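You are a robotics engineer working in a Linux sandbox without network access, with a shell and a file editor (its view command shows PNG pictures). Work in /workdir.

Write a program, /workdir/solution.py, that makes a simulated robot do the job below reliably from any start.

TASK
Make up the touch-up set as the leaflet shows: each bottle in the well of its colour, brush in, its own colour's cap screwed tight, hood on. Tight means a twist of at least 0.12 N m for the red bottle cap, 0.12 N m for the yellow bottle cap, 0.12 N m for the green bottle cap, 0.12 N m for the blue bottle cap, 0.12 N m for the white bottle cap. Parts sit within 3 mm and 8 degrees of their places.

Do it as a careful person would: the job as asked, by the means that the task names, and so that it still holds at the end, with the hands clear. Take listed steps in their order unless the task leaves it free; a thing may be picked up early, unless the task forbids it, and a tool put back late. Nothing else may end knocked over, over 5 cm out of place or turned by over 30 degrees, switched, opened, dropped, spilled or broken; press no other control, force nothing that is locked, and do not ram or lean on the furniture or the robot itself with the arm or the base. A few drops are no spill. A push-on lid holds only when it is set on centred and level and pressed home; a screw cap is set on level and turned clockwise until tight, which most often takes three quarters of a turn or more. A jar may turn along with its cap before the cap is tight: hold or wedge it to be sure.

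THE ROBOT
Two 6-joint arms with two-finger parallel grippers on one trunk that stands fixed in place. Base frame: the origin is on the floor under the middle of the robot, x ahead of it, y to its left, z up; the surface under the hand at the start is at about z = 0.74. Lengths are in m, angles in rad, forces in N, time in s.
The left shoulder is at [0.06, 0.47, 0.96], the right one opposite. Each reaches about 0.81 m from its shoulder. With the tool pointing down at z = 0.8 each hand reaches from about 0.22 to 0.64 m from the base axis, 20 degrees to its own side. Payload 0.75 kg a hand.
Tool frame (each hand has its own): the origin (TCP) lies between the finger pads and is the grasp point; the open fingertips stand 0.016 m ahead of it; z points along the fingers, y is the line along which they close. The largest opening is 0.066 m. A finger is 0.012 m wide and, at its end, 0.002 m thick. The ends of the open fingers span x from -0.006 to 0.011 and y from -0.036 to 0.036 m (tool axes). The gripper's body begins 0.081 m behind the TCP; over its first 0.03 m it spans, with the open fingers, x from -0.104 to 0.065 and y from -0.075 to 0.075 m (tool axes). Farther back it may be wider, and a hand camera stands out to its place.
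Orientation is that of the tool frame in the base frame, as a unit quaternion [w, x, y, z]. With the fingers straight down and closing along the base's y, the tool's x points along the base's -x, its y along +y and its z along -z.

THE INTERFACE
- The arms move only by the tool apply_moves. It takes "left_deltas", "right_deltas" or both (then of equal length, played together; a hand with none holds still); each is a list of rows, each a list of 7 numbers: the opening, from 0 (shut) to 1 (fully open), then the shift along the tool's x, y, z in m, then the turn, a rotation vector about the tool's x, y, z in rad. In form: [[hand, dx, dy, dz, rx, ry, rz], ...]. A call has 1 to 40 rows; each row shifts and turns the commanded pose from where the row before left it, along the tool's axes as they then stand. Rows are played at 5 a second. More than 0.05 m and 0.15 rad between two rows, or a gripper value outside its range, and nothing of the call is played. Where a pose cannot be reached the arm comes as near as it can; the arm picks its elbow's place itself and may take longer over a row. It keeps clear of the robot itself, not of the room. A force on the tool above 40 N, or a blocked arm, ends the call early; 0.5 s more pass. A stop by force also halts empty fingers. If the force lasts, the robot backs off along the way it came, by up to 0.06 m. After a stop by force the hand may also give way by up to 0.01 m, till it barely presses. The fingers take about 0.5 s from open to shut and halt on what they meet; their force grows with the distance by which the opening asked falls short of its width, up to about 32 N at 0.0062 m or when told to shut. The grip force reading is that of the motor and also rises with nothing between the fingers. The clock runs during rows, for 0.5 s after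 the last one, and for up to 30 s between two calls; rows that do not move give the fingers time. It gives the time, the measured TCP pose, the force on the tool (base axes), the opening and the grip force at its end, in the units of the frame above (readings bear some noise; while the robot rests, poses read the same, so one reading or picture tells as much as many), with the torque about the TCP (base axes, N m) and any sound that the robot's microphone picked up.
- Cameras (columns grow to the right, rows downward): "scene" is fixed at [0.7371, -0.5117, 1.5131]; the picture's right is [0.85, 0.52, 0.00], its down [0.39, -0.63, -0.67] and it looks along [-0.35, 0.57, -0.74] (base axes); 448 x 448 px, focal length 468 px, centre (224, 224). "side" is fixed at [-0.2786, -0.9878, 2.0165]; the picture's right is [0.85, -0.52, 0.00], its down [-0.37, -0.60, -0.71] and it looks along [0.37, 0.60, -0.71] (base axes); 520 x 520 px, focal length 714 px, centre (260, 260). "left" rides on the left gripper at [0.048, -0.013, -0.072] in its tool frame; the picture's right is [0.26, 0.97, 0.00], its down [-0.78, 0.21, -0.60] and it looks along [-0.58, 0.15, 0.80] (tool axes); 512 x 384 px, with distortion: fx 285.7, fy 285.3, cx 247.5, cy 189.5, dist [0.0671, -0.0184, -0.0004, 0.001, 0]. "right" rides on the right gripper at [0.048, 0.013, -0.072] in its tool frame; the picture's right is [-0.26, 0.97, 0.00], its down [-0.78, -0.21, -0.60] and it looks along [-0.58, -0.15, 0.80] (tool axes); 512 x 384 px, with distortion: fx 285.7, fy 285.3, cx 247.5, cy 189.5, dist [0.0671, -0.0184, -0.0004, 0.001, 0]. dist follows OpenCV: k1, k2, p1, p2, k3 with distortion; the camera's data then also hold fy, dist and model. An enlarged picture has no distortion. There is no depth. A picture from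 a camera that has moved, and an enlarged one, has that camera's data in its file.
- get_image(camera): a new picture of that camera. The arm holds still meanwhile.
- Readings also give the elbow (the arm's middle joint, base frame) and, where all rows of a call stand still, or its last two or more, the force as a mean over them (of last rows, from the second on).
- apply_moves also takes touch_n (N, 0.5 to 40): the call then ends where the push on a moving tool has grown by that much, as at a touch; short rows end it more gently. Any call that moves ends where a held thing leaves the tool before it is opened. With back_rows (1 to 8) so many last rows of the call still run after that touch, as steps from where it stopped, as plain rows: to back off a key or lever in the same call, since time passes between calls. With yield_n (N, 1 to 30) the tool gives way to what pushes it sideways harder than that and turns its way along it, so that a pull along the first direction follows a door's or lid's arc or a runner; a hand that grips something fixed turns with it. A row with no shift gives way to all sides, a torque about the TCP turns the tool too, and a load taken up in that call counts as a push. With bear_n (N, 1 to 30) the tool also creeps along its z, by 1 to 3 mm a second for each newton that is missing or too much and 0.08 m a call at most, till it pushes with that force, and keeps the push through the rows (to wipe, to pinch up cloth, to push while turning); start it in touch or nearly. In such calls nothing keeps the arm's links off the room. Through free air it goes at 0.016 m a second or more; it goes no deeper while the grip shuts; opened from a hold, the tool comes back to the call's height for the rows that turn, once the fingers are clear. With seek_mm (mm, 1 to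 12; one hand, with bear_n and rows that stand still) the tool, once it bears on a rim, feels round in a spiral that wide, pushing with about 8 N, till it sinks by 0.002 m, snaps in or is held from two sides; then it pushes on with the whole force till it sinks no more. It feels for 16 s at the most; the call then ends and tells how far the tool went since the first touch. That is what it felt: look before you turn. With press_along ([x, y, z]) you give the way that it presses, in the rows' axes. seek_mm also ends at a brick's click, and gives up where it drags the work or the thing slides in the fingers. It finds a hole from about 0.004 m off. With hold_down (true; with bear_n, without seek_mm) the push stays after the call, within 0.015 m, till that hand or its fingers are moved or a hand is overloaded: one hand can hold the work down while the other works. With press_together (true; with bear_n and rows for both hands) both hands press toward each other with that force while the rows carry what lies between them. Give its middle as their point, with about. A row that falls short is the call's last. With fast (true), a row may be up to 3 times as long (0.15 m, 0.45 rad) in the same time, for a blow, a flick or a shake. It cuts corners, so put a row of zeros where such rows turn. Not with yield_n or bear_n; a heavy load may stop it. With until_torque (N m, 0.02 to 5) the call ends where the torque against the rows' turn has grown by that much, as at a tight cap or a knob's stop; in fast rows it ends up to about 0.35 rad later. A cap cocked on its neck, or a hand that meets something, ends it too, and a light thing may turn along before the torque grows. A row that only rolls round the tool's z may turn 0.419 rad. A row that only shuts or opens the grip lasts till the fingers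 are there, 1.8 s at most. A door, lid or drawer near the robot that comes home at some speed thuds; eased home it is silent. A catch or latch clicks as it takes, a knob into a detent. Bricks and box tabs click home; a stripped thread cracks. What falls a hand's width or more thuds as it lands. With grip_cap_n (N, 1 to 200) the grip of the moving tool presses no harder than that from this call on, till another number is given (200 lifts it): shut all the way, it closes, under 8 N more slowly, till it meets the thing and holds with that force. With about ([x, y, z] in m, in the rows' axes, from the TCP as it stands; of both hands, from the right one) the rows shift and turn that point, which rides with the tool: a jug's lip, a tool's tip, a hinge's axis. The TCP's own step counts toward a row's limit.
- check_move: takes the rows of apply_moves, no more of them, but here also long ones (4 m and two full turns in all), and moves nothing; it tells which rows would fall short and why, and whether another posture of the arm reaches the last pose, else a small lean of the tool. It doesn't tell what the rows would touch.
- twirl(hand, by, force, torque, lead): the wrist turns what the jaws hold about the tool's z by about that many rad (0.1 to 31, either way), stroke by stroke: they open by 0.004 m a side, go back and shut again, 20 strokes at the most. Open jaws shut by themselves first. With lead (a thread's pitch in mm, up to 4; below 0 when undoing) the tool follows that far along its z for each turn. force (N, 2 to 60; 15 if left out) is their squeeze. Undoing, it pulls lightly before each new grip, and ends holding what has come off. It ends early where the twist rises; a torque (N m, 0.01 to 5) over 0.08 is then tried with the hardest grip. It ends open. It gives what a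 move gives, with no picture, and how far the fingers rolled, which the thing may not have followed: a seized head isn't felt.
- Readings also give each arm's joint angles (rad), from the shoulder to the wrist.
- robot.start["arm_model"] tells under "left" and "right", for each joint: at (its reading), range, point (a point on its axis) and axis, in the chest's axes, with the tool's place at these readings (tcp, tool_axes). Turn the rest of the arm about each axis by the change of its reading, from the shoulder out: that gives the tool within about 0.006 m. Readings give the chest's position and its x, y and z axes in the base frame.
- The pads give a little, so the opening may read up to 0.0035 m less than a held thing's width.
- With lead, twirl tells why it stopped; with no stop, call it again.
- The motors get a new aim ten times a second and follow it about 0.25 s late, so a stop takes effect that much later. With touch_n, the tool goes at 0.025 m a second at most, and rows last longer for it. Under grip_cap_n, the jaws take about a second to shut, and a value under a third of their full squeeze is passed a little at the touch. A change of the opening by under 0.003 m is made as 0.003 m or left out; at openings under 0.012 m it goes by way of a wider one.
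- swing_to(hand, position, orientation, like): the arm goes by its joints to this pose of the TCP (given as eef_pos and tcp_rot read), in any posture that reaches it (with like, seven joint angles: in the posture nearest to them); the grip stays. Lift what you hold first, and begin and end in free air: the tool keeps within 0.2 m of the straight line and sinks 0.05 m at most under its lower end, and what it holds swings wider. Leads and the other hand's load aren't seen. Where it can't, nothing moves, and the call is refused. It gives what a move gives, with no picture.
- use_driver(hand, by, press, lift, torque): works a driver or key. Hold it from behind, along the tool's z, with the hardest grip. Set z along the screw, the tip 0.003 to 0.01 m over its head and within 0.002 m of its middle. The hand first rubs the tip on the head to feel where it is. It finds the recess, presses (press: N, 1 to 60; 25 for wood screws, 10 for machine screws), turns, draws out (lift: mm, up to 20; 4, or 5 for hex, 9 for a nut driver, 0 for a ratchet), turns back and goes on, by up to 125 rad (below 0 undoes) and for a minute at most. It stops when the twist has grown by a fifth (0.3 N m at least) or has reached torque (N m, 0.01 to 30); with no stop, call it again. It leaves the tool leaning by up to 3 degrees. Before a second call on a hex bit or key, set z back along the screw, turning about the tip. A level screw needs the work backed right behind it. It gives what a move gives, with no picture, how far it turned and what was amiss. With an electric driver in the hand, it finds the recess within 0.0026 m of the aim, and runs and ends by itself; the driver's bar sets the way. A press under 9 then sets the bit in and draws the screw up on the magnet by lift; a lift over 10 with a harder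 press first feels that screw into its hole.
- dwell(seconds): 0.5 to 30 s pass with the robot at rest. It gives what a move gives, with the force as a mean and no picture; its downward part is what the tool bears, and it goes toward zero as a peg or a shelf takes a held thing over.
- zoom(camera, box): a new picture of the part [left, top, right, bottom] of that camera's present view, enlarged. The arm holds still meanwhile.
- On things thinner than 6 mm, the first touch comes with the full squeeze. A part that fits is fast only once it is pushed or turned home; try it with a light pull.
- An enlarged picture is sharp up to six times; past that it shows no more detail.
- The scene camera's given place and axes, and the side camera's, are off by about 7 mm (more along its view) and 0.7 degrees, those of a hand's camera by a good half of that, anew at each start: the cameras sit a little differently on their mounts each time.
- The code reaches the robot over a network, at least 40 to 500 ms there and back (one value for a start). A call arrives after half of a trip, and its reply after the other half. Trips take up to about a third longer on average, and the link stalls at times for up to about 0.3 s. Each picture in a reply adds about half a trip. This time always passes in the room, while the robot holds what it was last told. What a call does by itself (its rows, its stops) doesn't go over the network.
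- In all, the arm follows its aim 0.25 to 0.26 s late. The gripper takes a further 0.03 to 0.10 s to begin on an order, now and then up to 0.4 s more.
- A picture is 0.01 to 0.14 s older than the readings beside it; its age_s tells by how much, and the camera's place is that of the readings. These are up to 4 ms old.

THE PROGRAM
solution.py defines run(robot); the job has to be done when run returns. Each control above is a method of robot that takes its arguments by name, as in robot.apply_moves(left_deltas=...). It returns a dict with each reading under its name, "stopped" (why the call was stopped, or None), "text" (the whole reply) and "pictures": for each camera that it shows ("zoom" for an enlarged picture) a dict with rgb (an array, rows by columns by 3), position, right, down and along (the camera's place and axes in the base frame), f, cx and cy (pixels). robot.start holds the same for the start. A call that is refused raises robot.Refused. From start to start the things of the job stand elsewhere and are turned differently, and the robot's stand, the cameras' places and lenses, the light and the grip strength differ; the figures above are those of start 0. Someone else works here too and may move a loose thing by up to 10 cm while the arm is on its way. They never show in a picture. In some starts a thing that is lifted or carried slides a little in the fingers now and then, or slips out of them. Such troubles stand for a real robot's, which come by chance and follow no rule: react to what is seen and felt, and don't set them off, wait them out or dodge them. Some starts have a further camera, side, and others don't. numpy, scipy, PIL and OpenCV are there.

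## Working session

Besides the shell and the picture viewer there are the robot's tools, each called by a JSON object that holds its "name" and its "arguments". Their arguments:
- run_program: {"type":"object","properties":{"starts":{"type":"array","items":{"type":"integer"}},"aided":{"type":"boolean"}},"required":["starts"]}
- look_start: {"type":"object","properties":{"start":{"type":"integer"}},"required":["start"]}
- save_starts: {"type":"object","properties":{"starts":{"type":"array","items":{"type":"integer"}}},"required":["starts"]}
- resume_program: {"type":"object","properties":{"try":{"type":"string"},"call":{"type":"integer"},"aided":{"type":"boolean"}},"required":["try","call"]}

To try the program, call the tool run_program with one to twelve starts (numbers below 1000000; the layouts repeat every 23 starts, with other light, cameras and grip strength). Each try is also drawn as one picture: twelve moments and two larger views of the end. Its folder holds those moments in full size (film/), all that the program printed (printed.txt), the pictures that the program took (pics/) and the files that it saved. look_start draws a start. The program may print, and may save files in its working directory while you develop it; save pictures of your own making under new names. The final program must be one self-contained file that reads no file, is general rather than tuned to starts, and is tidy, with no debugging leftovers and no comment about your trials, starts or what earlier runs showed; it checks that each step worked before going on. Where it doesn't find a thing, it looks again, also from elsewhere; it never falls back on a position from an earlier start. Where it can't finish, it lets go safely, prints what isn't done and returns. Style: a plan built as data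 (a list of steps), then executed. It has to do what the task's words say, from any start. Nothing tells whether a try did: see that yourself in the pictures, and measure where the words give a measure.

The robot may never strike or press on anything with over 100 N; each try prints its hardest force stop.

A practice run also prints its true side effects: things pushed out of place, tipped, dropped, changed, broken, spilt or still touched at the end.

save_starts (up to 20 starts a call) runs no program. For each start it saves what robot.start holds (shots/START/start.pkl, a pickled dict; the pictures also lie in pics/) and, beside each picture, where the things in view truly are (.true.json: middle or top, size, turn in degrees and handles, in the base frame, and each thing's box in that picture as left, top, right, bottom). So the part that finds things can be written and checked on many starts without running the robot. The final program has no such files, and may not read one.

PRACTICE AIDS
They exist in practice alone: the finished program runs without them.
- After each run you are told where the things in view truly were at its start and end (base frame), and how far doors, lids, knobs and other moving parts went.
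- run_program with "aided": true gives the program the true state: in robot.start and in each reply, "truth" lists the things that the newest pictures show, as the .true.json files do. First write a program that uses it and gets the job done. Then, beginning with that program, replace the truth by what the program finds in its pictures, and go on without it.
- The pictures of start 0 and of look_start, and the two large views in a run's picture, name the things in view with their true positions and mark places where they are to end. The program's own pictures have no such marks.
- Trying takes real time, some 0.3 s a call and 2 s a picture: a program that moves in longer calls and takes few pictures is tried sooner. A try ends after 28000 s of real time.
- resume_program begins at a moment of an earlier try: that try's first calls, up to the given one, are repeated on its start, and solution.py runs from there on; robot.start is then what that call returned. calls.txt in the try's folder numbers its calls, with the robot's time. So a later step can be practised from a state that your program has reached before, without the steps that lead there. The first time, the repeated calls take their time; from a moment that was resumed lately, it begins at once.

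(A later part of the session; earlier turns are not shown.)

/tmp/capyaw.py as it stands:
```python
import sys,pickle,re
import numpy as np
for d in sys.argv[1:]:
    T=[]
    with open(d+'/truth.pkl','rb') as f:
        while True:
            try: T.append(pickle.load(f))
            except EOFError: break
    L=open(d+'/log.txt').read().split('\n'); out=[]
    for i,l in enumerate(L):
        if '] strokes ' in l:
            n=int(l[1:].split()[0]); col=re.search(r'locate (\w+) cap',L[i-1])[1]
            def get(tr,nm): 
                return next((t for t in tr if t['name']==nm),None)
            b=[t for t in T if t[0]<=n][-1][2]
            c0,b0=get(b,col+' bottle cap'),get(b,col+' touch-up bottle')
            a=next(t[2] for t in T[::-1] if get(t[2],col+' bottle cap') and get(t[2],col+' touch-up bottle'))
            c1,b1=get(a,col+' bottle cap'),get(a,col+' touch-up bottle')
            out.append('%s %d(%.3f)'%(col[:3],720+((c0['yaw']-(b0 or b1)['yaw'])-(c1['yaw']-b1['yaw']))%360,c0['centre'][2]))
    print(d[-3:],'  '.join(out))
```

{"name": "run_program", "arguments": {"starts": [343,344,345,346,347,348,349,350,351,352,353,360], "aided": true}}

```text
start 343: the program ran to its end; ended at 1301 s after 634 calls; force stops 0; side effects: none; picture: runs/049_start343/film.png
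truly, at the start (base frame, m): red touch-up bottle middle [0.523, 0.273, 0.78], turned 120.0 degrees; brush insert middle [0.327, -0.084, 0.76], turned -63.0 degrees; yellow touch-up bottle middle [0.528, 0.38, 0.78], turned 166.0 degrees; brush insert middle [0.345, 0.219, 0.76], turned 110.0 degrees; green touch-up bottle middle [0.323, 0.365, 0.78], turned 171.0 degrees; brush insert middle [0.38, 0.195, 0.76], turned 110.0 degrees; blue touch-up bottle middle [0.289, -0.016, 0.78], turned -74.0 degrees; brush insert middle [0.43, -0.09, 0.762], turned -83.0 degrees; white touch-up bottle middle [0.303, 0.117, 0.78], turned -37.0 degrees; brush insert middle [0.432, 0.127, 0.76], turned -171.0 degrees; clear hood middle [0.57, 0.03, 0.801], turned -90.0 degrees; red bottle cap middle [0.429, -0.229, 0.765], turned -170.0 degrees; yellow bottle cap middle [0.558, -0.206, 0.765], turned 23.0 degrees; green bottle cap middle [0.508, -0.283, 0.765], turned 85.0 degrees; blue bottle cap middle [0.39, -0.153, 0.765], turned 84.0 degrees; white bottle cap middle [0.465, -0.362, 0.753], turned -169.0 degrees
truly, at the end (base frame, m): red touch-up bottle middle [0.482, 0.13, 0.792], turned -89.0 degrees; yellow touch-up bottle middle [0.483, 0.08, 0.792], turned -89.0 degrees; brush insert middle [0.482, 0.08, 0.806], turned 119.0 degrees; green touch-up bottle middle [0.483, 0.03, 0.792], turned -89.0 degrees; brush insert middle [0.482, 0.029, 0.806], turned 29.0 degrees; blue touch-up bottle middle [0.483, -0.02, 0.792], turned -89.0 degrees; brush insert middle [0.483, 0.129, 0.806], turned 77.0 degrees; white touch-up bottle middle [0.483, -0.07, 0.792], turned -89.0 degrees; brush insert middle [0.482, -0.07, 0.806], turned 107.0 degrees; clear hood middle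 [0.483, 0.03, 0.813], turned -90.0 degrees; red bottle cap middle [0.482, 0.13, 0.824], turned 165.0 degrees; yellow bottle cap middle [0.483, 0.08, 0.824], turned -69.0 degrees; green bottle cap middle [0.483, 0.03, 0.824], turned -115.0 degrees; blue bottle cap middle [0.483, -0.02, 0.824], turned 40.0 degrees; white bottle cap middle [0.483, -0.07, 0.824], turned -43.0 degrees
All done.

start 344: the program ran to its end; ended at 1882 s after 962 calls; force stops 1, the hardest at 40 N; side effects: none; picture: runs/049_start344/film.png
truly, at the start (base frame, m): red touch-up bottle middle [0.476, 0.426, 0.78], turned -67.0 degrees; brush insert middle [0.538, 0.401, 0.76], turned 76.0 degrees; yellow touch-up bottle middle [0.434, 0.36, 0.78], turned 18.0 degrees; brush insert middle [0.416, -0.096, 0.76], turned -105.0 degrees; green touch-up bottle middle [0.644, 0.374, 0.78], turned -112.0 degrees; brush insert middle [0.444, 0.125, 0.76], turned 123.0 degrees; blue touch-up bottle middle [0.433, 0.219, 0.78], turned 110.0 degrees; brush insert middle [0.388, -0.157, 0.755], turned -75.0 degrees; white touch-up bottle middle [0.655, 0.269, 0.78], turned -55.0 degrees; brush insert middle [0.48, -0.263, 0.76], turned 166.0 degrees; clear hood middle [0.67, 0.08, 0.801], turned -90.0 degrees; red bottle cap middle [0.398, 0.003, 0.765], turned -36.0 degrees; yellow bottle cap middle [0.6, -0.131, 0.765], turned -20.0 degrees; green bottle cap middle [0.396, -0.054, 0.765], turned -153.0 degrees; blue bottle cap middle [0.427, -0.151, 0.765], turned 87.0 degrees; white bottle cap middle [0.621, -0.274, 0.765], turned -145.0 degrees
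truly, at the end (base frame, m): red touch-up bottle middle [0.584, 0.18, 0.792], turned -90.0 degrees; brush insert middle [0.583, 0.13, 0.806], turned 5.0 degrees; yellow touch-up bottle middle [0.583, 0.129, 0.792], turned -91.0 degrees; brush insert middle [0.583, -0.02, 0.806], turned -144.0 degrees; green touch-up bottle middle [0.584, 0.079, 0.792], turned -90.0 degrees; brush insert middle [0.583, 0.078, 0.806], turned 139.0 degrees; blue touch-up bottle middle [0.583, 0.029, 0.792], turned -89.0 degrees; brush insert middle [0.584, 0.028, 0.806], turned 118.0 degrees; white touch-up bottle middle [0.584, -0.02, 0.792], turned -90.0 degrees; brush insert middle [0.584, 0.181, 0.806], turned 170.0 degrees; clear hood middle [0.585, 0.08, 0.813], turned -90.0 degrees; red bottle cap middle [0.584, 0.18, 0.824], turned -74.0 degrees; yellow bottle cap middle [0.583, 0.129, 0.824], turned -67.0 degrees; green bottle cap middle [0.584, 0.079, 0.824], turned 151.0 degrees; blue bottle cap middle [0.583, 0.029, 0.824], turned 71.0 degrees; white bottle cap middle [0.584, -0.02, 0.824], turned -109.0 degrees
a brush into the green bottle: the brush is not where it was
white cap screwed tight: lost the grip on the white cap
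hood on: the left arm stopped on its way: stopped in row 4 (left hand): the force on the tool passed its limit at 40 N (the readings are from after the stop); the commanded pose is now the measured one
All done.

start 345: the program ran to its end; ended at 1431 s after 714 calls; force stops 0; side effects: none; picture: runs/049_start345/film.png
truly, at the start (base frame, m): red touch-up bottle middle [0.308, 0.19, 0.78], turned 20.0 degrees; brush insert middle [0.365, -0.026, 0.76], turned 1.0 degrees; yellow touch-up bottle middle [0.501, 0.388, 0.78], turned -88.0 degrees; brush insert middle [0.38, 0.222, 0.76], turned 52.0 degrees; green touch-up bottle middle [0.529, 0.274, 0.78], turned 52.0 degrees; brush insert middle [0.305, -0.103, 0.76], turned -63.0 degrees; blue touch-up bottle middle [0.41, 0.274, 0.78], turned -131.0 degrees; brush insert middle [0.352, -0.06, 0.76], turned -4.0 degrees; white touch-up bottle middle [0.405, 0.167, 0.78], turned 46.0 degrees; brush insert middle [0.514, -0.288, 0.76], turned -89.0 degrees; clear hood middle [0.57, 0.03, 0.801], turned -90.0 degrees; red bottle cap middle [0.492, -0.2, 0.765], turned -3.0 degrees; yellow bottle cap middle [0.33, 0.065, 0.765], turned -80.0 degrees; green bottle cap middle [0.385, -0.354, 0.753], turned -12.0 degrees; blue bottle cap middle [0.557, -0.258, 0.765], turned 135.0 degrees; white bottle cap middle [0.343, -0.275, 0.765], turned 76.0 degrees
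truly, at the end (base frame, m): red touch-up bottle middle [0.484, 0.13, 0.792], turned -90.0 degrees; brush insert middle [0.483, 0.13, 0.806], turned 42.0 degrees; yellow touch-up bottle middle [0.484, 0.08, 0.792], turned -90.0 degrees; brush insert middle [0.483, 0.081, 0.806], turned 40.0 degrees; green touch-up bottle middle [0.485, 0.03, 0.792], turned -91.0 degrees; brush insert middle [0.485, -0.02, 0.806], turned 156.0 degrees; blue touch-up bottle middle [0.484, -0.019, 0.792], turned -90.0 degrees; brush insert middle [0.486, -0.069, 0.806], turned 49.0 degrees; white touch-up bottle middle [0.485, -0.07, 0.792], turned -88.0 degrees; brush insert middle [0.485, 0.029, 0.806], turned 124.0 degrees; clear hood middle [0.484, 0.03, 0.813], turned -90.0 degrees; red bottle cap middle [0.484, 0.13, 0.824], turned -105.0 degrees; yellow bottle cap middle [0.484, 0.08, 0.824], turned -178.0 degrees; green bottle cap middle [0.485, 0.03, 0.824], turned 126.0 degrees; blue bottle cap middle [0.484, -0.019, 0.824], turned 93.0 degrees; white bottle cap middle [0.485, -0.07, 0.824], turned 111.0 degrees
All done.

start 346: the program ran to its end; ended at 1436 s after 757 calls; force stops 0; side effects: none; picture: runs/049_start346/film.png
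truly, at the start (base frame, m): red touch-up bottle middle [0.309, 0.334, 0.78], turned 153.0 degrees; brush insert middle [0.412, 0.357, 0.76], turned 59.0 degrees; yellow touch-up bottle middle [0.396, 0.234, 0.78], turned 54.0 degrees; brush insert middle [0.289, 0.072, 0.755], turned -103.0 degrees; green touch-up bottle middle [0.584, 0.346, 0.78], turned 100.0 degrees; brush insert middle [0.442, -0.092, 0.76], turned 125.0 degrees; blue touch-up bottle middle [0.512, 0.39, 0.78], turned 36.0 degrees; brush insert middle [0.523, -0.089, 0.76], turned 122.0 degrees; white touch-up bottle middle [0.286, 0.233, 0.78], turned 8.0 degrees; brush insert middle [0.343, 0.197, 0.76], turned 151.0 degrees; clear hood middle [0.57, 0.08, 0.801], turned -90.0 degrees; red bottle cap middle [0.541, -0.267, 0.765], turned -20.0 degrees; yellow bottle cap middle [0.533, -0.187, 0.765], turned 146.0 degrees; green bottle cap middle [0.542, -0.129, 0.765], turned -13.0 degrees; blue bottle cap middle [0.305, -0.083, 0.765], turned -3.0 degrees; white bottle cap middle [0.32, 0.006, 0.765], turned 89.0 degrees
truly, at the end (base frame, m): red touch-up bottle middle [0.484, 0.18, 0.792], turned -90.0 degrees; brush insert middle [0.484, 0.032, 0.806], turned 74.0 degrees; yellow touch-up bottle middle [0.484, 0.131, 0.792], turned -88.0 degrees; brush insert middle [0.484, -0.018, 0.806], turned 58.0 degrees; green touch-up bottle middle [0.483, 0.081, 0.792], turned -90.0 degrees; brush insert middle [0.485, 0.132, 0.806], turned 82.0 degrees; blue touch-up bottle middle [0.484, 0.031, 0.792], turned -89.0 degrees; brush insert middle [0.485, 0.181, 0.806], turned 61.0 degrees; white touch-up bottle middle [0.484, -0.019, 0.792], turned -90.0 degrees; brush insert middle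 [0.484, 0.08, 0.806], turned 84.0 degrees; clear hood middle [0.484, 0.081, 0.813], turned -90.0 degrees; red bottle cap middle [0.484, 0.18, 0.824], turned -19.0 degrees; yellow bottle cap middle [0.484, 0.131, 0.824], turned 127.0 degrees; green bottle cap middle [0.483, 0.081, 0.824], turned -140.0 degrees; blue bottle cap middle [0.484, 0.031, 0.824], turned -39.0 degrees; white bottle cap middle [0.484, -0.019, 0.824], turned -10.0 degrees
All done.

start 347: the program ran to its end; ended at 1548 s after 832 calls; force stops 0; side effects: none; picture: runs/049_start347/film.png
truly, at the start (base frame, m): red touch-up bottle middle [0.434, 0.253, 0.78], turned 26.0 degrees; brush insert middle [0.552, 0.481, 0.748], turned 168.0 degrees; yellow touch-up bottle middle [0.561, 0.335, 0.78], turned -118.0 degrees; brush insert middle [0.452, -0.127, 0.76], turned 164.0 degrees; green touch-up bottle middle [0.381, 0.086, 0.78], turned -115.0 degrees; brush insert middle [0.42, -0.141, 0.76], turned -2.0 degrees; blue touch-up bottle middle [0.591, 0.234, 0.78], turned 167.0 degrees; brush insert middle [0.359, 0.306, 0.76], turned 35.0 degrees; white touch-up bottle middle [0.642, 0.291, 0.78], turned -50.0 degrees; brush insert middle [0.367, 0.039, 0.76], turned -161.0 degrees; clear hood middle [0.619, 0.019, 0.801], turned 91.0 degrees; red bottle cap middle [0.51, -0.35, 0.753], turned -1.0 degrees; yellow bottle cap middle [0.356, -0.205, 0.765], turned -95.0 degrees; green bottle cap middle [0.365, -0.25, 0.765], turned 125.0 degrees; blue bottle cap middle [0.58, -0.288, 0.765], turned -22.0 degrees; white bottle cap middle [0.446, -0.25, 0.765], turned -41.0 degrees
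truly, at the end (base frame, m): red touch-up bottle middle [0.534, 0.129, 0.792], turned -89.0 degrees; brush insert middle [0.534, 0.03, 0.806], turned -152.0 degrees; yellow touch-up bottle middle [0.534, 0.079, 0.792], turned -89.0 degrees; brush insert middle [0.535, 0.128, 0.806], turned 83.0 degrees; green touch-up bottle middle [0.534, 0.029, 0.792], turned -89.0 degrees; brush insert middle [0.535, -0.02, 0.806], turned 142.0 degrees; blue touch-up bottle middle [0.534, -0.02, 0.792], turned -90.0 degrees; brush insert middle [0.534, 0.079, 0.806], turned 64.0 degrees; white touch-up bottle middle [0.534, -0.07, 0.792], turned -90.0 degrees; brush insert middle [0.535, -0.07, 0.806], turned 73.0 degrees; clear hood middle [0.534, 0.029, 0.813], turned 90.0 degrees; red bottle cap middle [0.534, 0.129, 0.824], turned 61.0 degrees; yellow bottle cap middle [0.534, 0.079, 0.824], turned 135.0 degrees; green bottle cap middle [0.534, 0.029, 0.824], turned -39.0 degrees; blue bottle cap middle [0.534, -0.02, 0.824], turned -139.0 degrees; white bottle cap middle [0.534, -0.07, 0.824], turned -72.0 degrees
white bottle into its well: the white bottle is not where it was
red bottle into its well: the left arm stopped: stopped in row 4 (left hand): the held thing left the tool; the commanded pose is now the measured one
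All done.

start 348: the program ran to its end; ended at 1891 s after 905 calls; force stops 0; side effects: none; picture: runs/049_start348/film.png
truly, at the start (base frame, m): red touch-up bottle middle [0.336, 0.391, 0.78], turned 9.0 degrees; brush insert middle [0.58, 0.388, 0.76], turned 38.0 degrees; yellow touch-up bottle middle [0.511, 0.391, 0.78], turned -14.0 degrees; brush insert middle [0.324, 0.047, 0.76], turned 86.0 degrees; green touch-up bottle middle [0.417, 0.455, 0.78], turned 168.0 degrees; brush insert middle [0.523, -0.157, 0.76], turned 40.0 degrees; blue touch-up bottle middle [0.33, 0.319, 0.78], turned 131.0 degrees; brush insert middle [0.33, -0.197, 0.76], turned -155.0 degrees; white touch-up bottle middle [0.494, 0.477, 0.78], turned -16.0 degrees; brush insert middle [0.53, 0.34, 0.76], turned -100.0 degrees; clear hood middle [0.57, 0.13, 0.801], turned -90.0 degrees; red bottle cap middle [0.418, -0.011, 0.765], turned 168.0 degrees; yellow bottle cap middle [0.554, -0.213, 0.765], turned 101.0 degrees; green bottle cap middle [0.287, -0.055, 0.765], turned 37.0 degrees; blue bottle cap middle [0.389, -0.218, 0.765], turned 110.0 degrees; white bottle cap middle [0.32, -0.145, 0.765], turned 152.0 degrees
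truly, at the end (base frame, m): red touch-up bottle middle [0.484, 0.232, 0.792], turned -89.0 degrees; brush insert middle [0.483, 0.081, 0.806], turned 28.0 degrees; yellow touch-up bottle middle [0.484, 0.181, 0.792], turned -88.0 degrees; brush insert middle [0.484, 0.181, 0.806], turned 24.0 degrees; green touch-up bottle middle [0.484, 0.131, 0.792], turned -88.0 degrees; blue touch-up bottle middle [0.484, 0.081, 0.792], turned -88.0 degrees; brush insert middle [0.483, 0.232, 0.806], turned 124.0 degrees; white touch-up bottle middle [0.484, 0.032, 0.792], turned -90.0 degrees; brush insert middle [0.485, 0.032, 0.806], turned 98.0 degrees; clear hood middle [0.484, 0.131, 0.813], turned -90.0 degrees; red bottle cap middle [0.484, 0.232, 0.824], turned 145.0 degrees; yellow bottle cap middle [0.484, 0.181, 0.824], turned 84.0 degrees; green bottle cap middle [0.484, 0.131, 0.824], turned 58.0 degrees; blue bottle cap middle [0.484, 0.081, 0.824], turned -98.0 degrees; white bottle cap middle [0.484, 0.032, 0.824], turned -80.0 degrees; touch-up work board middle [0.444, 0.13, 0.768], turned -90.0 degrees
yellow bottle into its well: the yellow bottle is not in its place
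red bottle into its well: the left arm stopped: stopped in row 4 (left hand): the held thing left the tool; the commanded pose is now the measured one
yellow bottle into its well: no grip gets the yellow bottle to its place
All done.

start 349: the program ran to its end; ended at 1433 s after 697 calls; force stops 0; side effects: none; picture: runs/049_start349/film.png
truly, at the start (base frame, m): red touch-up bottle middle [0.353, 0.16, 0.78], turned 28.0 degrees; brush insert middle [0.328, -0.021, 0.76], turned -54.0 degrees; yellow touch-up bottle middle [0.541, 0.229, 0.78], turned -32.0 degrees; brush insert middle [0.345, 0.21, 0.76], turned 87.0 degrees; green touch-up bottle middle [0.462, 0.219, 0.78], turned -47.0 degrees; brush insert middle [0.432, 0.138, 0.762], turned -119.0 degrees; blue touch-up bottle middle [0.342, 0.376, 0.78], turned -22.0 degrees; brush insert middle [0.314, -0.214, 0.76], turned 59.0 degrees; white touch-up bottle middle [0.286, 0.134, 0.78], turned -123.0 degrees; brush insert middle [0.415, 0.192, 0.76], turned 40.0 degrees; clear hood middle [0.562, 0.063, 0.801], turned -94.0 degrees; red bottle cap middle [0.572, -0.258, 0.765], turned 140.0 degrees; yellow bottle cap middle [0.291, -0.131, 0.765], turned 35.0 degrees; green bottle cap middle [0.306, -0.264, 0.765], turned -67.0 degrees; blue bottle cap middle [0.526, -0.262, 0.765], turned -102.0 degrees; white bottle cap middle [0.419, -0.271, 0.765], turned 28.0 degrees
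truly, at the end (base frame, m): red touch-up bottle middle [0.486, 0.131, 0.792], turned -90.0 degrees; brush insert middle [0.486, 0.08, 0.806], turned 70.0 degrees; yellow touch-up bottle middle [0.486, 0.081, 0.792], turned -89.0 degrees; brush insert middle [0.486, -0.02, 0.806], turned 14.0 degrees; green touch-up bottle middle [0.485, 0.03, 0.792], turned -91.0 degrees; brush insert middle [0.487, 0.13, 0.806], turned 100.0 degrees; blue touch-up bottle middle [0.485, -0.02, 0.792], turned -89.0 degrees; brush insert middle [0.486, 0.029, 0.806], turned 84.0 degrees; white touch-up bottle middle [0.485, -0.07, 0.792], turned -90.0 degrees; brush insert middle [0.485, -0.07, 0.806], turned 75.0 degrees; clear hood middle [0.485, 0.03, 0.813], turned -90.0 degrees; red bottle cap middle [0.486, 0.131, 0.824], turned 134.0 degrees; yellow bottle cap middle [0.486, 0.081, 0.824], turned 0.0 degrees; green bottle cap middle [0.485, 0.03, 0.824], turned 17.0 degrees; blue bottle cap middle [0.485, -0.02, 0.824], turned -149.0 degrees; white bottle cap middle [0.485, -0.07, 0.824], turned -28.0 degrees
All done.

start 350: the program ran to its end; ended at 1506 s after 741 calls; force stops 0; side effects: none; picture: runs/049_start350/film.png
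truly, at the start (base frame, m): red touch-up bottle middle [0.547, 0.44, 0.78], turned 33.0 degrees; brush insert middle [0.457, 0.095, 0.76], turned 119.0 degrees; yellow touch-up bottle middle [0.563, 0.313, 0.78], turned -3.0 degrees; brush insert middle [0.379, 0.031, 0.76], turned 149.0 degrees; green touch-up bottle middle [0.379, 0.485, 0.78], turned 119.0 degrees; brush insert middle [0.613, 0.383, 0.76], turned 43.0 degrees; blue touch-up bottle middle [0.351, 0.129, 0.78], turned -68.0 degrees; brush insert middle [0.371, 0.181, 0.76], turned 130.0 degrees; white touch-up bottle middle [0.391, 0.299, 0.78], turned 58.0 degrees; brush insert middle [0.614, -0.108, 0.76], turned 89.0 degrees; clear hood middle [0.62, 0.13, 0.801], turned -90.0 degrees; red bottle cap middle [0.457, -0.263, 0.753], turned -180.0 degrees; yellow bottle cap middle [0.36, -0.026, 0.765], turned 38.0 degrees; green bottle cap middle [0.453, -0.039, 0.765], turned 154.0 degrees; blue bottle cap middle [0.536, -0.258, 0.753], turned 0.0 degrees; white bottle cap middle [0.406, -0.155, 0.765], turned 30.0 degrees
truly, at the end (base frame, m): red touch-up bottle middle [0.534, 0.231, 0.792], turned -90.0 degrees; brush insert middle [0.533, 0.231, 0.806], turned 35.0 degrees; yellow touch-up bottle middle [0.534, 0.18, 0.792], turned -89.0 degrees; brush insert middle [0.535, 0.18, 0.806], turned 86.0 degrees; green touch-up bottle middle [0.534, 0.131, 0.792], turned -89.0 degrees; brush insert middle [0.533, 0.13, 0.806], turned 70.0 degrees; blue touch-up bottle middle [0.534, 0.081, 0.792], turned -89.0 degrees; brush insert middle [0.534, 0.08, 0.806], turned 68.0 degrees; white touch-up bottle middle [0.534, 0.031, 0.792], turned -89.0 degrees; brush insert middle [0.534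, 0.03, 0.806], turned 158.0 degrees; clear hood middle [0.535, 0.13, 0.813], turned -90.0 degrees; red bottle cap middle [0.534, 0.231, 0.824], turned 90.0 degrees; yellow bottle cap middle [0.534, 0.18, 0.824], turned 4.0 degrees; green bottle cap middle [0.534, 0.131, 0.824], turned 80.0 degrees; blue bottle cap middle [0.534, 0.081, 0.824], turned 48.0 degrees; white bottle cap middle [0.534, 0.031, 0.824], turned -173.0 degrees
red cap screwed tight: the red cap is not where it was
All done.

start 351: the program ran to its end; ended at 1883 s after 907 calls; force stops 0; side effects: none; picture: runs/049_start351/film.png
truly, at the start (base frame, m): red touch-up bottle middle [0.482, 0.292, 0.78], turned 69.0 degrees; brush insert middle [0.486, -0.116, 0.76], turned -98.0 degrees; yellow touch-up bottle middle [0.688, 0.23, 0.78], turned 163.0 degrees; brush insert middle [0.367, 0.268, 0.767], turned -128.0 degrees; green touch-up bottle middle [0.642, 0.308, 0.78], turned -4.0 degrees; brush insert middle [0.5, 0.153, 0.76], turned 73.0 degrees; blue touch-up bottle middle [0.421, 0.369, 0.78], turned -21.0 degrees; brush insert middle [0.521, -0.301, 0.76], turned 32.0 degrees; white touch-up bottle middle [0.577, 0.371, 0.78], turned -84.0 degrees; brush insert middle [0.602, -0.213, 0.76], turned -35.0 degrees; clear hood middle [0.67, 0.03, 0.801], turned -90.0 degrees; red bottle cap middle [0.478, -0.184, 0.765], turned 8.0 degrees; yellow bottle cap middle [0.427, -0.117, 0.765], turned 47.0 degrees; green bottle cap middle [0.617, -0.146, 0.765], turned 144.0 degrees; blue bottle cap middle [0.431, 0.042, 0.765], turned -24.0 degrees; white bottle cap middle [0.566, -0.326, 0.765], turned -45.0 degrees
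truly, at the end (base frame, m): red touch-up bottle middle [0.584, 0.129, 0.792], turned -90.0 degrees; brush insert middle [0.584, -0.021, 0.806], turned -156.0 degrees; yellow touch-up bottle middle [0.585, 0.078, 0.792], turned -90.0 degrees; brush insert middle [0.584, 0.128, 0.806], turned 72.0 degrees; green touch-up bottle middle [0.585, 0.029, 0.792], turned -89.0 degrees; brush insert middle [0.585, -0.072, 0.806], turned 112.0 degrees; blue touch-up bottle middle [0.585, -0.021, 0.792], turned -91.0 degrees; brush insert middle [0.584, 0.077, 0.806], turned -5.0 degrees; white touch-up bottle middle [0.585, -0.071, 0.792], turned -88.0 degrees; brush insert middle [0.585, 0.029, 0.806], turned 118.0 degrees; clear hood middle [0.585, 0.028, 0.813], turned -90.0 degrees; red bottle cap middle [0.584, 0.129, 0.824], turned -102.0 degrees; yellow bottle cap middle [0.585, 0.078, 0.824], turned -15.0 degrees; green bottle cap middle [0.585, 0.029, 0.824], turned 72.0 degrees; blue bottle cap middle [0.585, -0.021, 0.824], turned -93.0 degrees; white bottle cap middle [0.585, -0.071, 0.824], turned 134.0 degrees
green bottle into its well: the left arm stopped: stopped in row 4 (left hand): the held thing left the tool; the commanded pose is now the measured one
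All done.

start 352: the program ran to its end; ended at 1495 s after 665 calls; force stops 0; side effects: none; picture: runs/049_start352/film.png
truly, at the start (base frame, m): red touch-up bottle middle [0.418, 0.23, 0.78], turned 0.0 degrees; brush insert middle [0.517, 0.362, 0.76], turned 112.0 degrees; yellow touch-up bottle middle [0.291, 0.137, 0.78], turned -105.0 degrees; brush insert middle [0.434, 0.059, 0.76], turned 7.0 degrees; green touch-up bottle middle [0.57, 0.325, 0.78], turned 128.0 degrees; brush insert middle [0.537, 0.271, 0.76], turned -147.0 degrees; blue touch-up bottle middle [0.454, 0.279, 0.78], turned 158.0 degrees; brush insert middle [0.278, -0.095, 0.752], turned 54.0 degrees; white touch-up bottle middle [0.329, 0.3, 0.78], turned -147.0 degrees; brush insert middle [0.424, 0.162, 0.76], turned 157.0 degrees; clear hood middle [0.57, 0.03, 0.801], turned -90.0 degrees; red bottle cap middle [0.348, -0.296, 0.765], turned 10.0 degrees; yellow bottle cap middle [0.435, -0.22, 0.765], turned -155.0 degrees; green bottle cap middle [0.321, 0.039, 0.765], turned 16.0 degrees; blue bottle cap middle [0.52, -0.242, 0.765], turned -51.0 degrees; white bottle cap middle [0.327, -0.226, 0.765], turned 94.0 degrees
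truly, at the end (base frame, m): red touch-up bottle middle [0.485, 0.129, 0.792], turned -89.0 degrees; brush insert middle [0.485, 0.079, 0.806], turned 126.0 degrees; yellow touch-up bottle middle [0.485, 0.079, 0.792], turned -90.0 degrees; brush insert middle [0.486, 0.129, 0.806], turned 76.0 degrees; green touch-up bottle middle [0.484, 0.03, 0.792], turned -90.0 degrees; brush insert middle [0.484, -0.02, 0.806], turned 67.0 degrees; blue touch-up bottle middle [0.484, -0.021, 0.792], turned -89.0 degrees; brush insert middle [0.483, -0.071, 0.806], turned -87.0 degrees; white touch-up bottle middle [0.484, -0.071, 0.792], turned -89.0 degrees; brush insert middle [0.485, 0.029, 0.806], turned -8.0 degrees; clear hood middle [0.485, 0.029, 0.813], turned -90.0 degrees; red bottle cap middle [0.485, 0.129, 0.824], turned -18.0 degrees; yellow bottle cap middle [0.485, 0.079, 0.824], turned 47.0 degrees; green bottle cap middle [0.484, 0.03, 0.824], turned -62.0 degrees; blue bottle cap middle [0.484, -0.021, 0.824], turned -106.0 degrees; white bottle cap middle [0.484, -0.071, 0.824], turned 55.0 degrees
All done.

start 353: the program ran to its end; ended at 1909 s after 941 calls; force stops 0; side effects: none; picture: runs/049_start353/film.png
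truly, at the start (base frame, m): red touch-up bottle middle [0.297, 0.302, 0.78], turned 160.0 degrees; brush insert middle [0.341, 0.096, 0.76], turned 25.0 degrees; yellow touch-up bottle middle [0.54, 0.305, 0.78], turned 170.0 degrees; brush insert middle [0.359, 0.25, 0.76], turned -177.0 degrees; green touch-up bottle middle [0.578, 0.198, 0.78], turned 163.0 degrees; brush insert middle [0.357, -0.236, 0.76], turned 27.0 degrees; blue touch-up bottle middle [0.333, 0.015, 0.78], turned 72.0 degrees; brush insert middle [0.342, -0.167, 0.76], turned 130.0 degrees; white touch-up bottle middle [0.496, 0.453, 0.755], turned -101.0 degrees; brush insert middle [0.394, -0.227, 0.76], turned -66.0 degrees; clear hood middle [0.57, 0.03, 0.801], turned -90.0 degrees; red bottle cap middle [0.579, -0.138, 0.765], turned 49.0 degrees; yellow bottle cap middle [0.448, -0.315, 0.765], turned 157.0 degrees; green bottle cap middle [0.57, -0.273, 0.765], turned 32.0 degrees; blue bottle cap middle [0.33, -0.063, 0.765], turned 160.0 degrees; white bottle cap middle [0.511, -0.307, 0.765], turned 59.0 degrees
truly, at the end (base frame, m): red touch-up bottle middle [0.484, 0.129, 0.792], turned -89.0 degrees; brush insert middle [0.483, -0.02, 0.806], turned 74.0 degrees; yellow touch-up bottle middle [0.484, 0.079, 0.792], turned -90.0 degrees; brush insert middle [0.484, 0.028, 0.806], turned 23.0 degrees; green touch-up bottle middle [0.484, 0.028, 0.792], turned -91.0 degrees; blue touch-up bottle middle [0.484, -0.021, 0.792], turned -90.0 degrees; brush insert middle [0.483, 0.129, 0.806], turned 108.0 degrees; white touch-up bottle middle [0.484, -0.071, 0.792], turned -90.0 degrees; clear hood middle [0.484, 0.028, 0.813], turned -90.0 degrees; red bottle cap middle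 [0.484, 0.129, 0.824], turned 13.0 degrees; yellow bottle cap middle [0.484, 0.079, 0.824], turned -45.0 degrees; green bottle cap middle [0.484, 0.028, 0.824], turned 41.0 degrees; blue bottle cap middle [0.484, -0.021, 0.824], turned 113.0 degrees; white bottle cap middle [0.484, -0.071, 0.824], turned 16.0 degrees
a brush into the blue bottle: the brush is not in its place
All done.

start 360: the program ran to its end; ended at 1520 s after 772 calls; force stops 0; side effects: none; picture: runs/049_start360/film.png
truly, at the start (base frame, m): red touch-up bottle middle [0.38, 0.388, 0.78], turned -65.0 degrees; brush insert middle [0.35, 0.284, 0.76], turned 88.0 degrees; yellow touch-up bottle middle [0.403, 0.336, 0.78], turned -83.0 degrees; brush insert middle [0.637, 0.288, 0.76], turned 161.0 degrees; green touch-up bottle middle [0.603, 0.346, 0.78], turned -96.0 degrees; brush insert middle [0.467, -0.034, 0.76], turned -152.0 degrees; blue touch-up bottle middle [0.611, 0.465, 0.78], turned 135.0 degrees; brush insert middle [0.525, -0.044, 0.76], turned 40.0 degrees; white touch-up bottle middle [0.47, 0.263, 0.78], turned -1.0 degrees; brush insert middle [0.356, -0.193, 0.76], turned -81.0 degrees; clear hood middle [0.545, -0.204, 0.801], turned 179.0 degrees; red bottle cap middle [0.538, -0.12, 0.765], turned -179.0 degrees; yellow bottle cap middle [0.59, -0.136, 0.765], turned 150.0 degrees; green bottle cap middle [0.45, -0.103, 0.765], turned 141.0 degrees; blue bottle cap middle [0.575, -0.077, 0.765], turned 145.0 degrees; white bottle cap middle [0.351, -0.152, 0.765], turned -112.0 degrees
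truly, at the end (base frame, m): red touch-up bottle middle [0.536, 0.231, 0.792], turned -92.0 degrees; brush insert middle [0.535, 0.132, 0.806], turned 10.0 degrees; yellow touch-up bottle middle [0.536, 0.181, 0.792], turned -91.0 degrees; brush insert middle [0.535, 0.03, 0.806], turned 97.0 degrees; green touch-up bottle middle [0.535, 0.132, 0.792], turned -90.0 degrees; brush insert middle [0.535, 0.18, 0.806], turned 63.0 degrees; blue touch-up bottle middle [0.536, 0.081, 0.792], turned -89.0 degrees; brush insert middle [0.535, 0.23, 0.806], turned 11.0 degrees; white touch-up bottle middle [0.535, 0.031, 0.792], turned -90.0 degrees; brush insert middle [0.536, 0.082, 0.806], turned 113.0 degrees; clear hood middle [0.536, 0.131, 0.813], turned 90.0 degrees; red bottle cap middle [0.536, 0.231, 0.824], turned -134.0 degrees; yellow bottle cap middle [0.536, 0.181, 0.824], turned 169.0 degrees; green bottle cap middle [0.535, 0.132, 0.824], turned 114.0 degrees; blue bottle cap middle [0.536, 0.081, 0.824], turned 152.0 degrees; white bottle cap middle [0.535, 0.031, 0.824], turned -53.0 degrees
All done.
```

```bash
cd /workdir && ls runs | tail -30 && python3 /tmp/capyaw.py runs/049_* 2>&1 | tail -20
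```

```text
042_start322
043_start314
044_start314
045_start314
046_start314
047_start321
048_start331
048_start332
048_start333
048_start334
048_start335
048_start336
048_start337
048_start338
048_start339
048_start340
048_start341
048_start342
049_start343
049_start344
049_start345
049_start346
049_start347
049_start348
049_start349
049_start350
049_start351
049_start352
049_start353
049_start360
343 gre 791(0.829)  blu 791(0.829)  yel 790(0.829)  whi 790(0.829)  red 790(0.829)
344 gre 787(0.829)  blu 790(0.829)  yel 791(0.829)  whi 790(0.829)  red 786(0.829)  whi 721(0.824)
345 gre 783(0.829)  blu 785(0.829)  yel 785(0.829)  whi 786(0.829)  red 785(0.829)
346 gre 784(0.829)  blu 786(0.829)  yel 788(0.829)  whi 788(0.829)  red 788(0.829)
347 gre 789(0.829)  blu 787(0.829)  yel 788(0.829)  whi 792(0.829)  red 790(0.829)
348 gre 788(0.829)  blu 790(0.829)  yel 786(0.829)  whi 791(0.829)  red 789(0.829)
349 gre 787(0.829)  blu 789(0.829)  yel 785(0.829)  whi 790(0.829)  red 786(0.829)
350 gre 791(0.829)  blu 788(0.829)  yel 789(0.829)  whi 790(0.829)  red 791(0.829)
351 gre 788(0.829)  blu 787(0.829)  yel 789(0.829)  whi 789(0.829)  red 789(0.829)
352 gre 792(0.829)  blu 791(0.829)  yel 787(0.829)  whi 788(0.829)  red 787(0.829)
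353 gre 788(0.829)  blu 788(0.829)  yel 787(0.829)  whi 789(0.829)  red 787(0.829)
360 gre 785(0.829)  blu 786(0.829)  yel 787(0.829)  whi 786(0.829)  red 785(0.829)
```

```bash
cd /workdir && wc -l src/* && cat tools/build.sh && diff -r src /tmp/src_049 && echo same
```

```text
    17 src/00_head.py
   135 src/10_geometry.py
   110 src/20_shapes.py
   255 src/30_vision.py
   203 src/40_arm.py
    76 src/50_calibration.py
   249 src/60_world.py
   239 src/62_finding.py
    56 src/63_marks.py
   106 src/65_survey.py
   219 src/70_plan.py
   196 src/80_hands.py
   342 src/90_job.py
  2203 total
#!/bin/bash
# build.sh            -> solution.py = final program (TRACE lines left out)
# build.sh exp.py     -> solution.py = program + experiment (redefines run)
cd /workdir
python3 - "$@" <<'P'
import glob,sys
s='\n\n'.join(open(f).read().rstrip('\n')+'\n' for f in sorted(glob.glob('src/*.py')))
plain=''.join(l for l in s.splitlines(True) if not l.lstrip().startswith('TRACE('))
open('final.py','w').write(plain)
s+='\n\ndef TRACE(*args):\n    pass\n'
open('sol.py','w').write(s)
for a in sys.argv[1:]: s+='\n\n'+open(a).read()
open('solution.py','w').write(s if sys.argv[1:] else plain)
P
python3 -m py_compile solution.py final.py
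same
```

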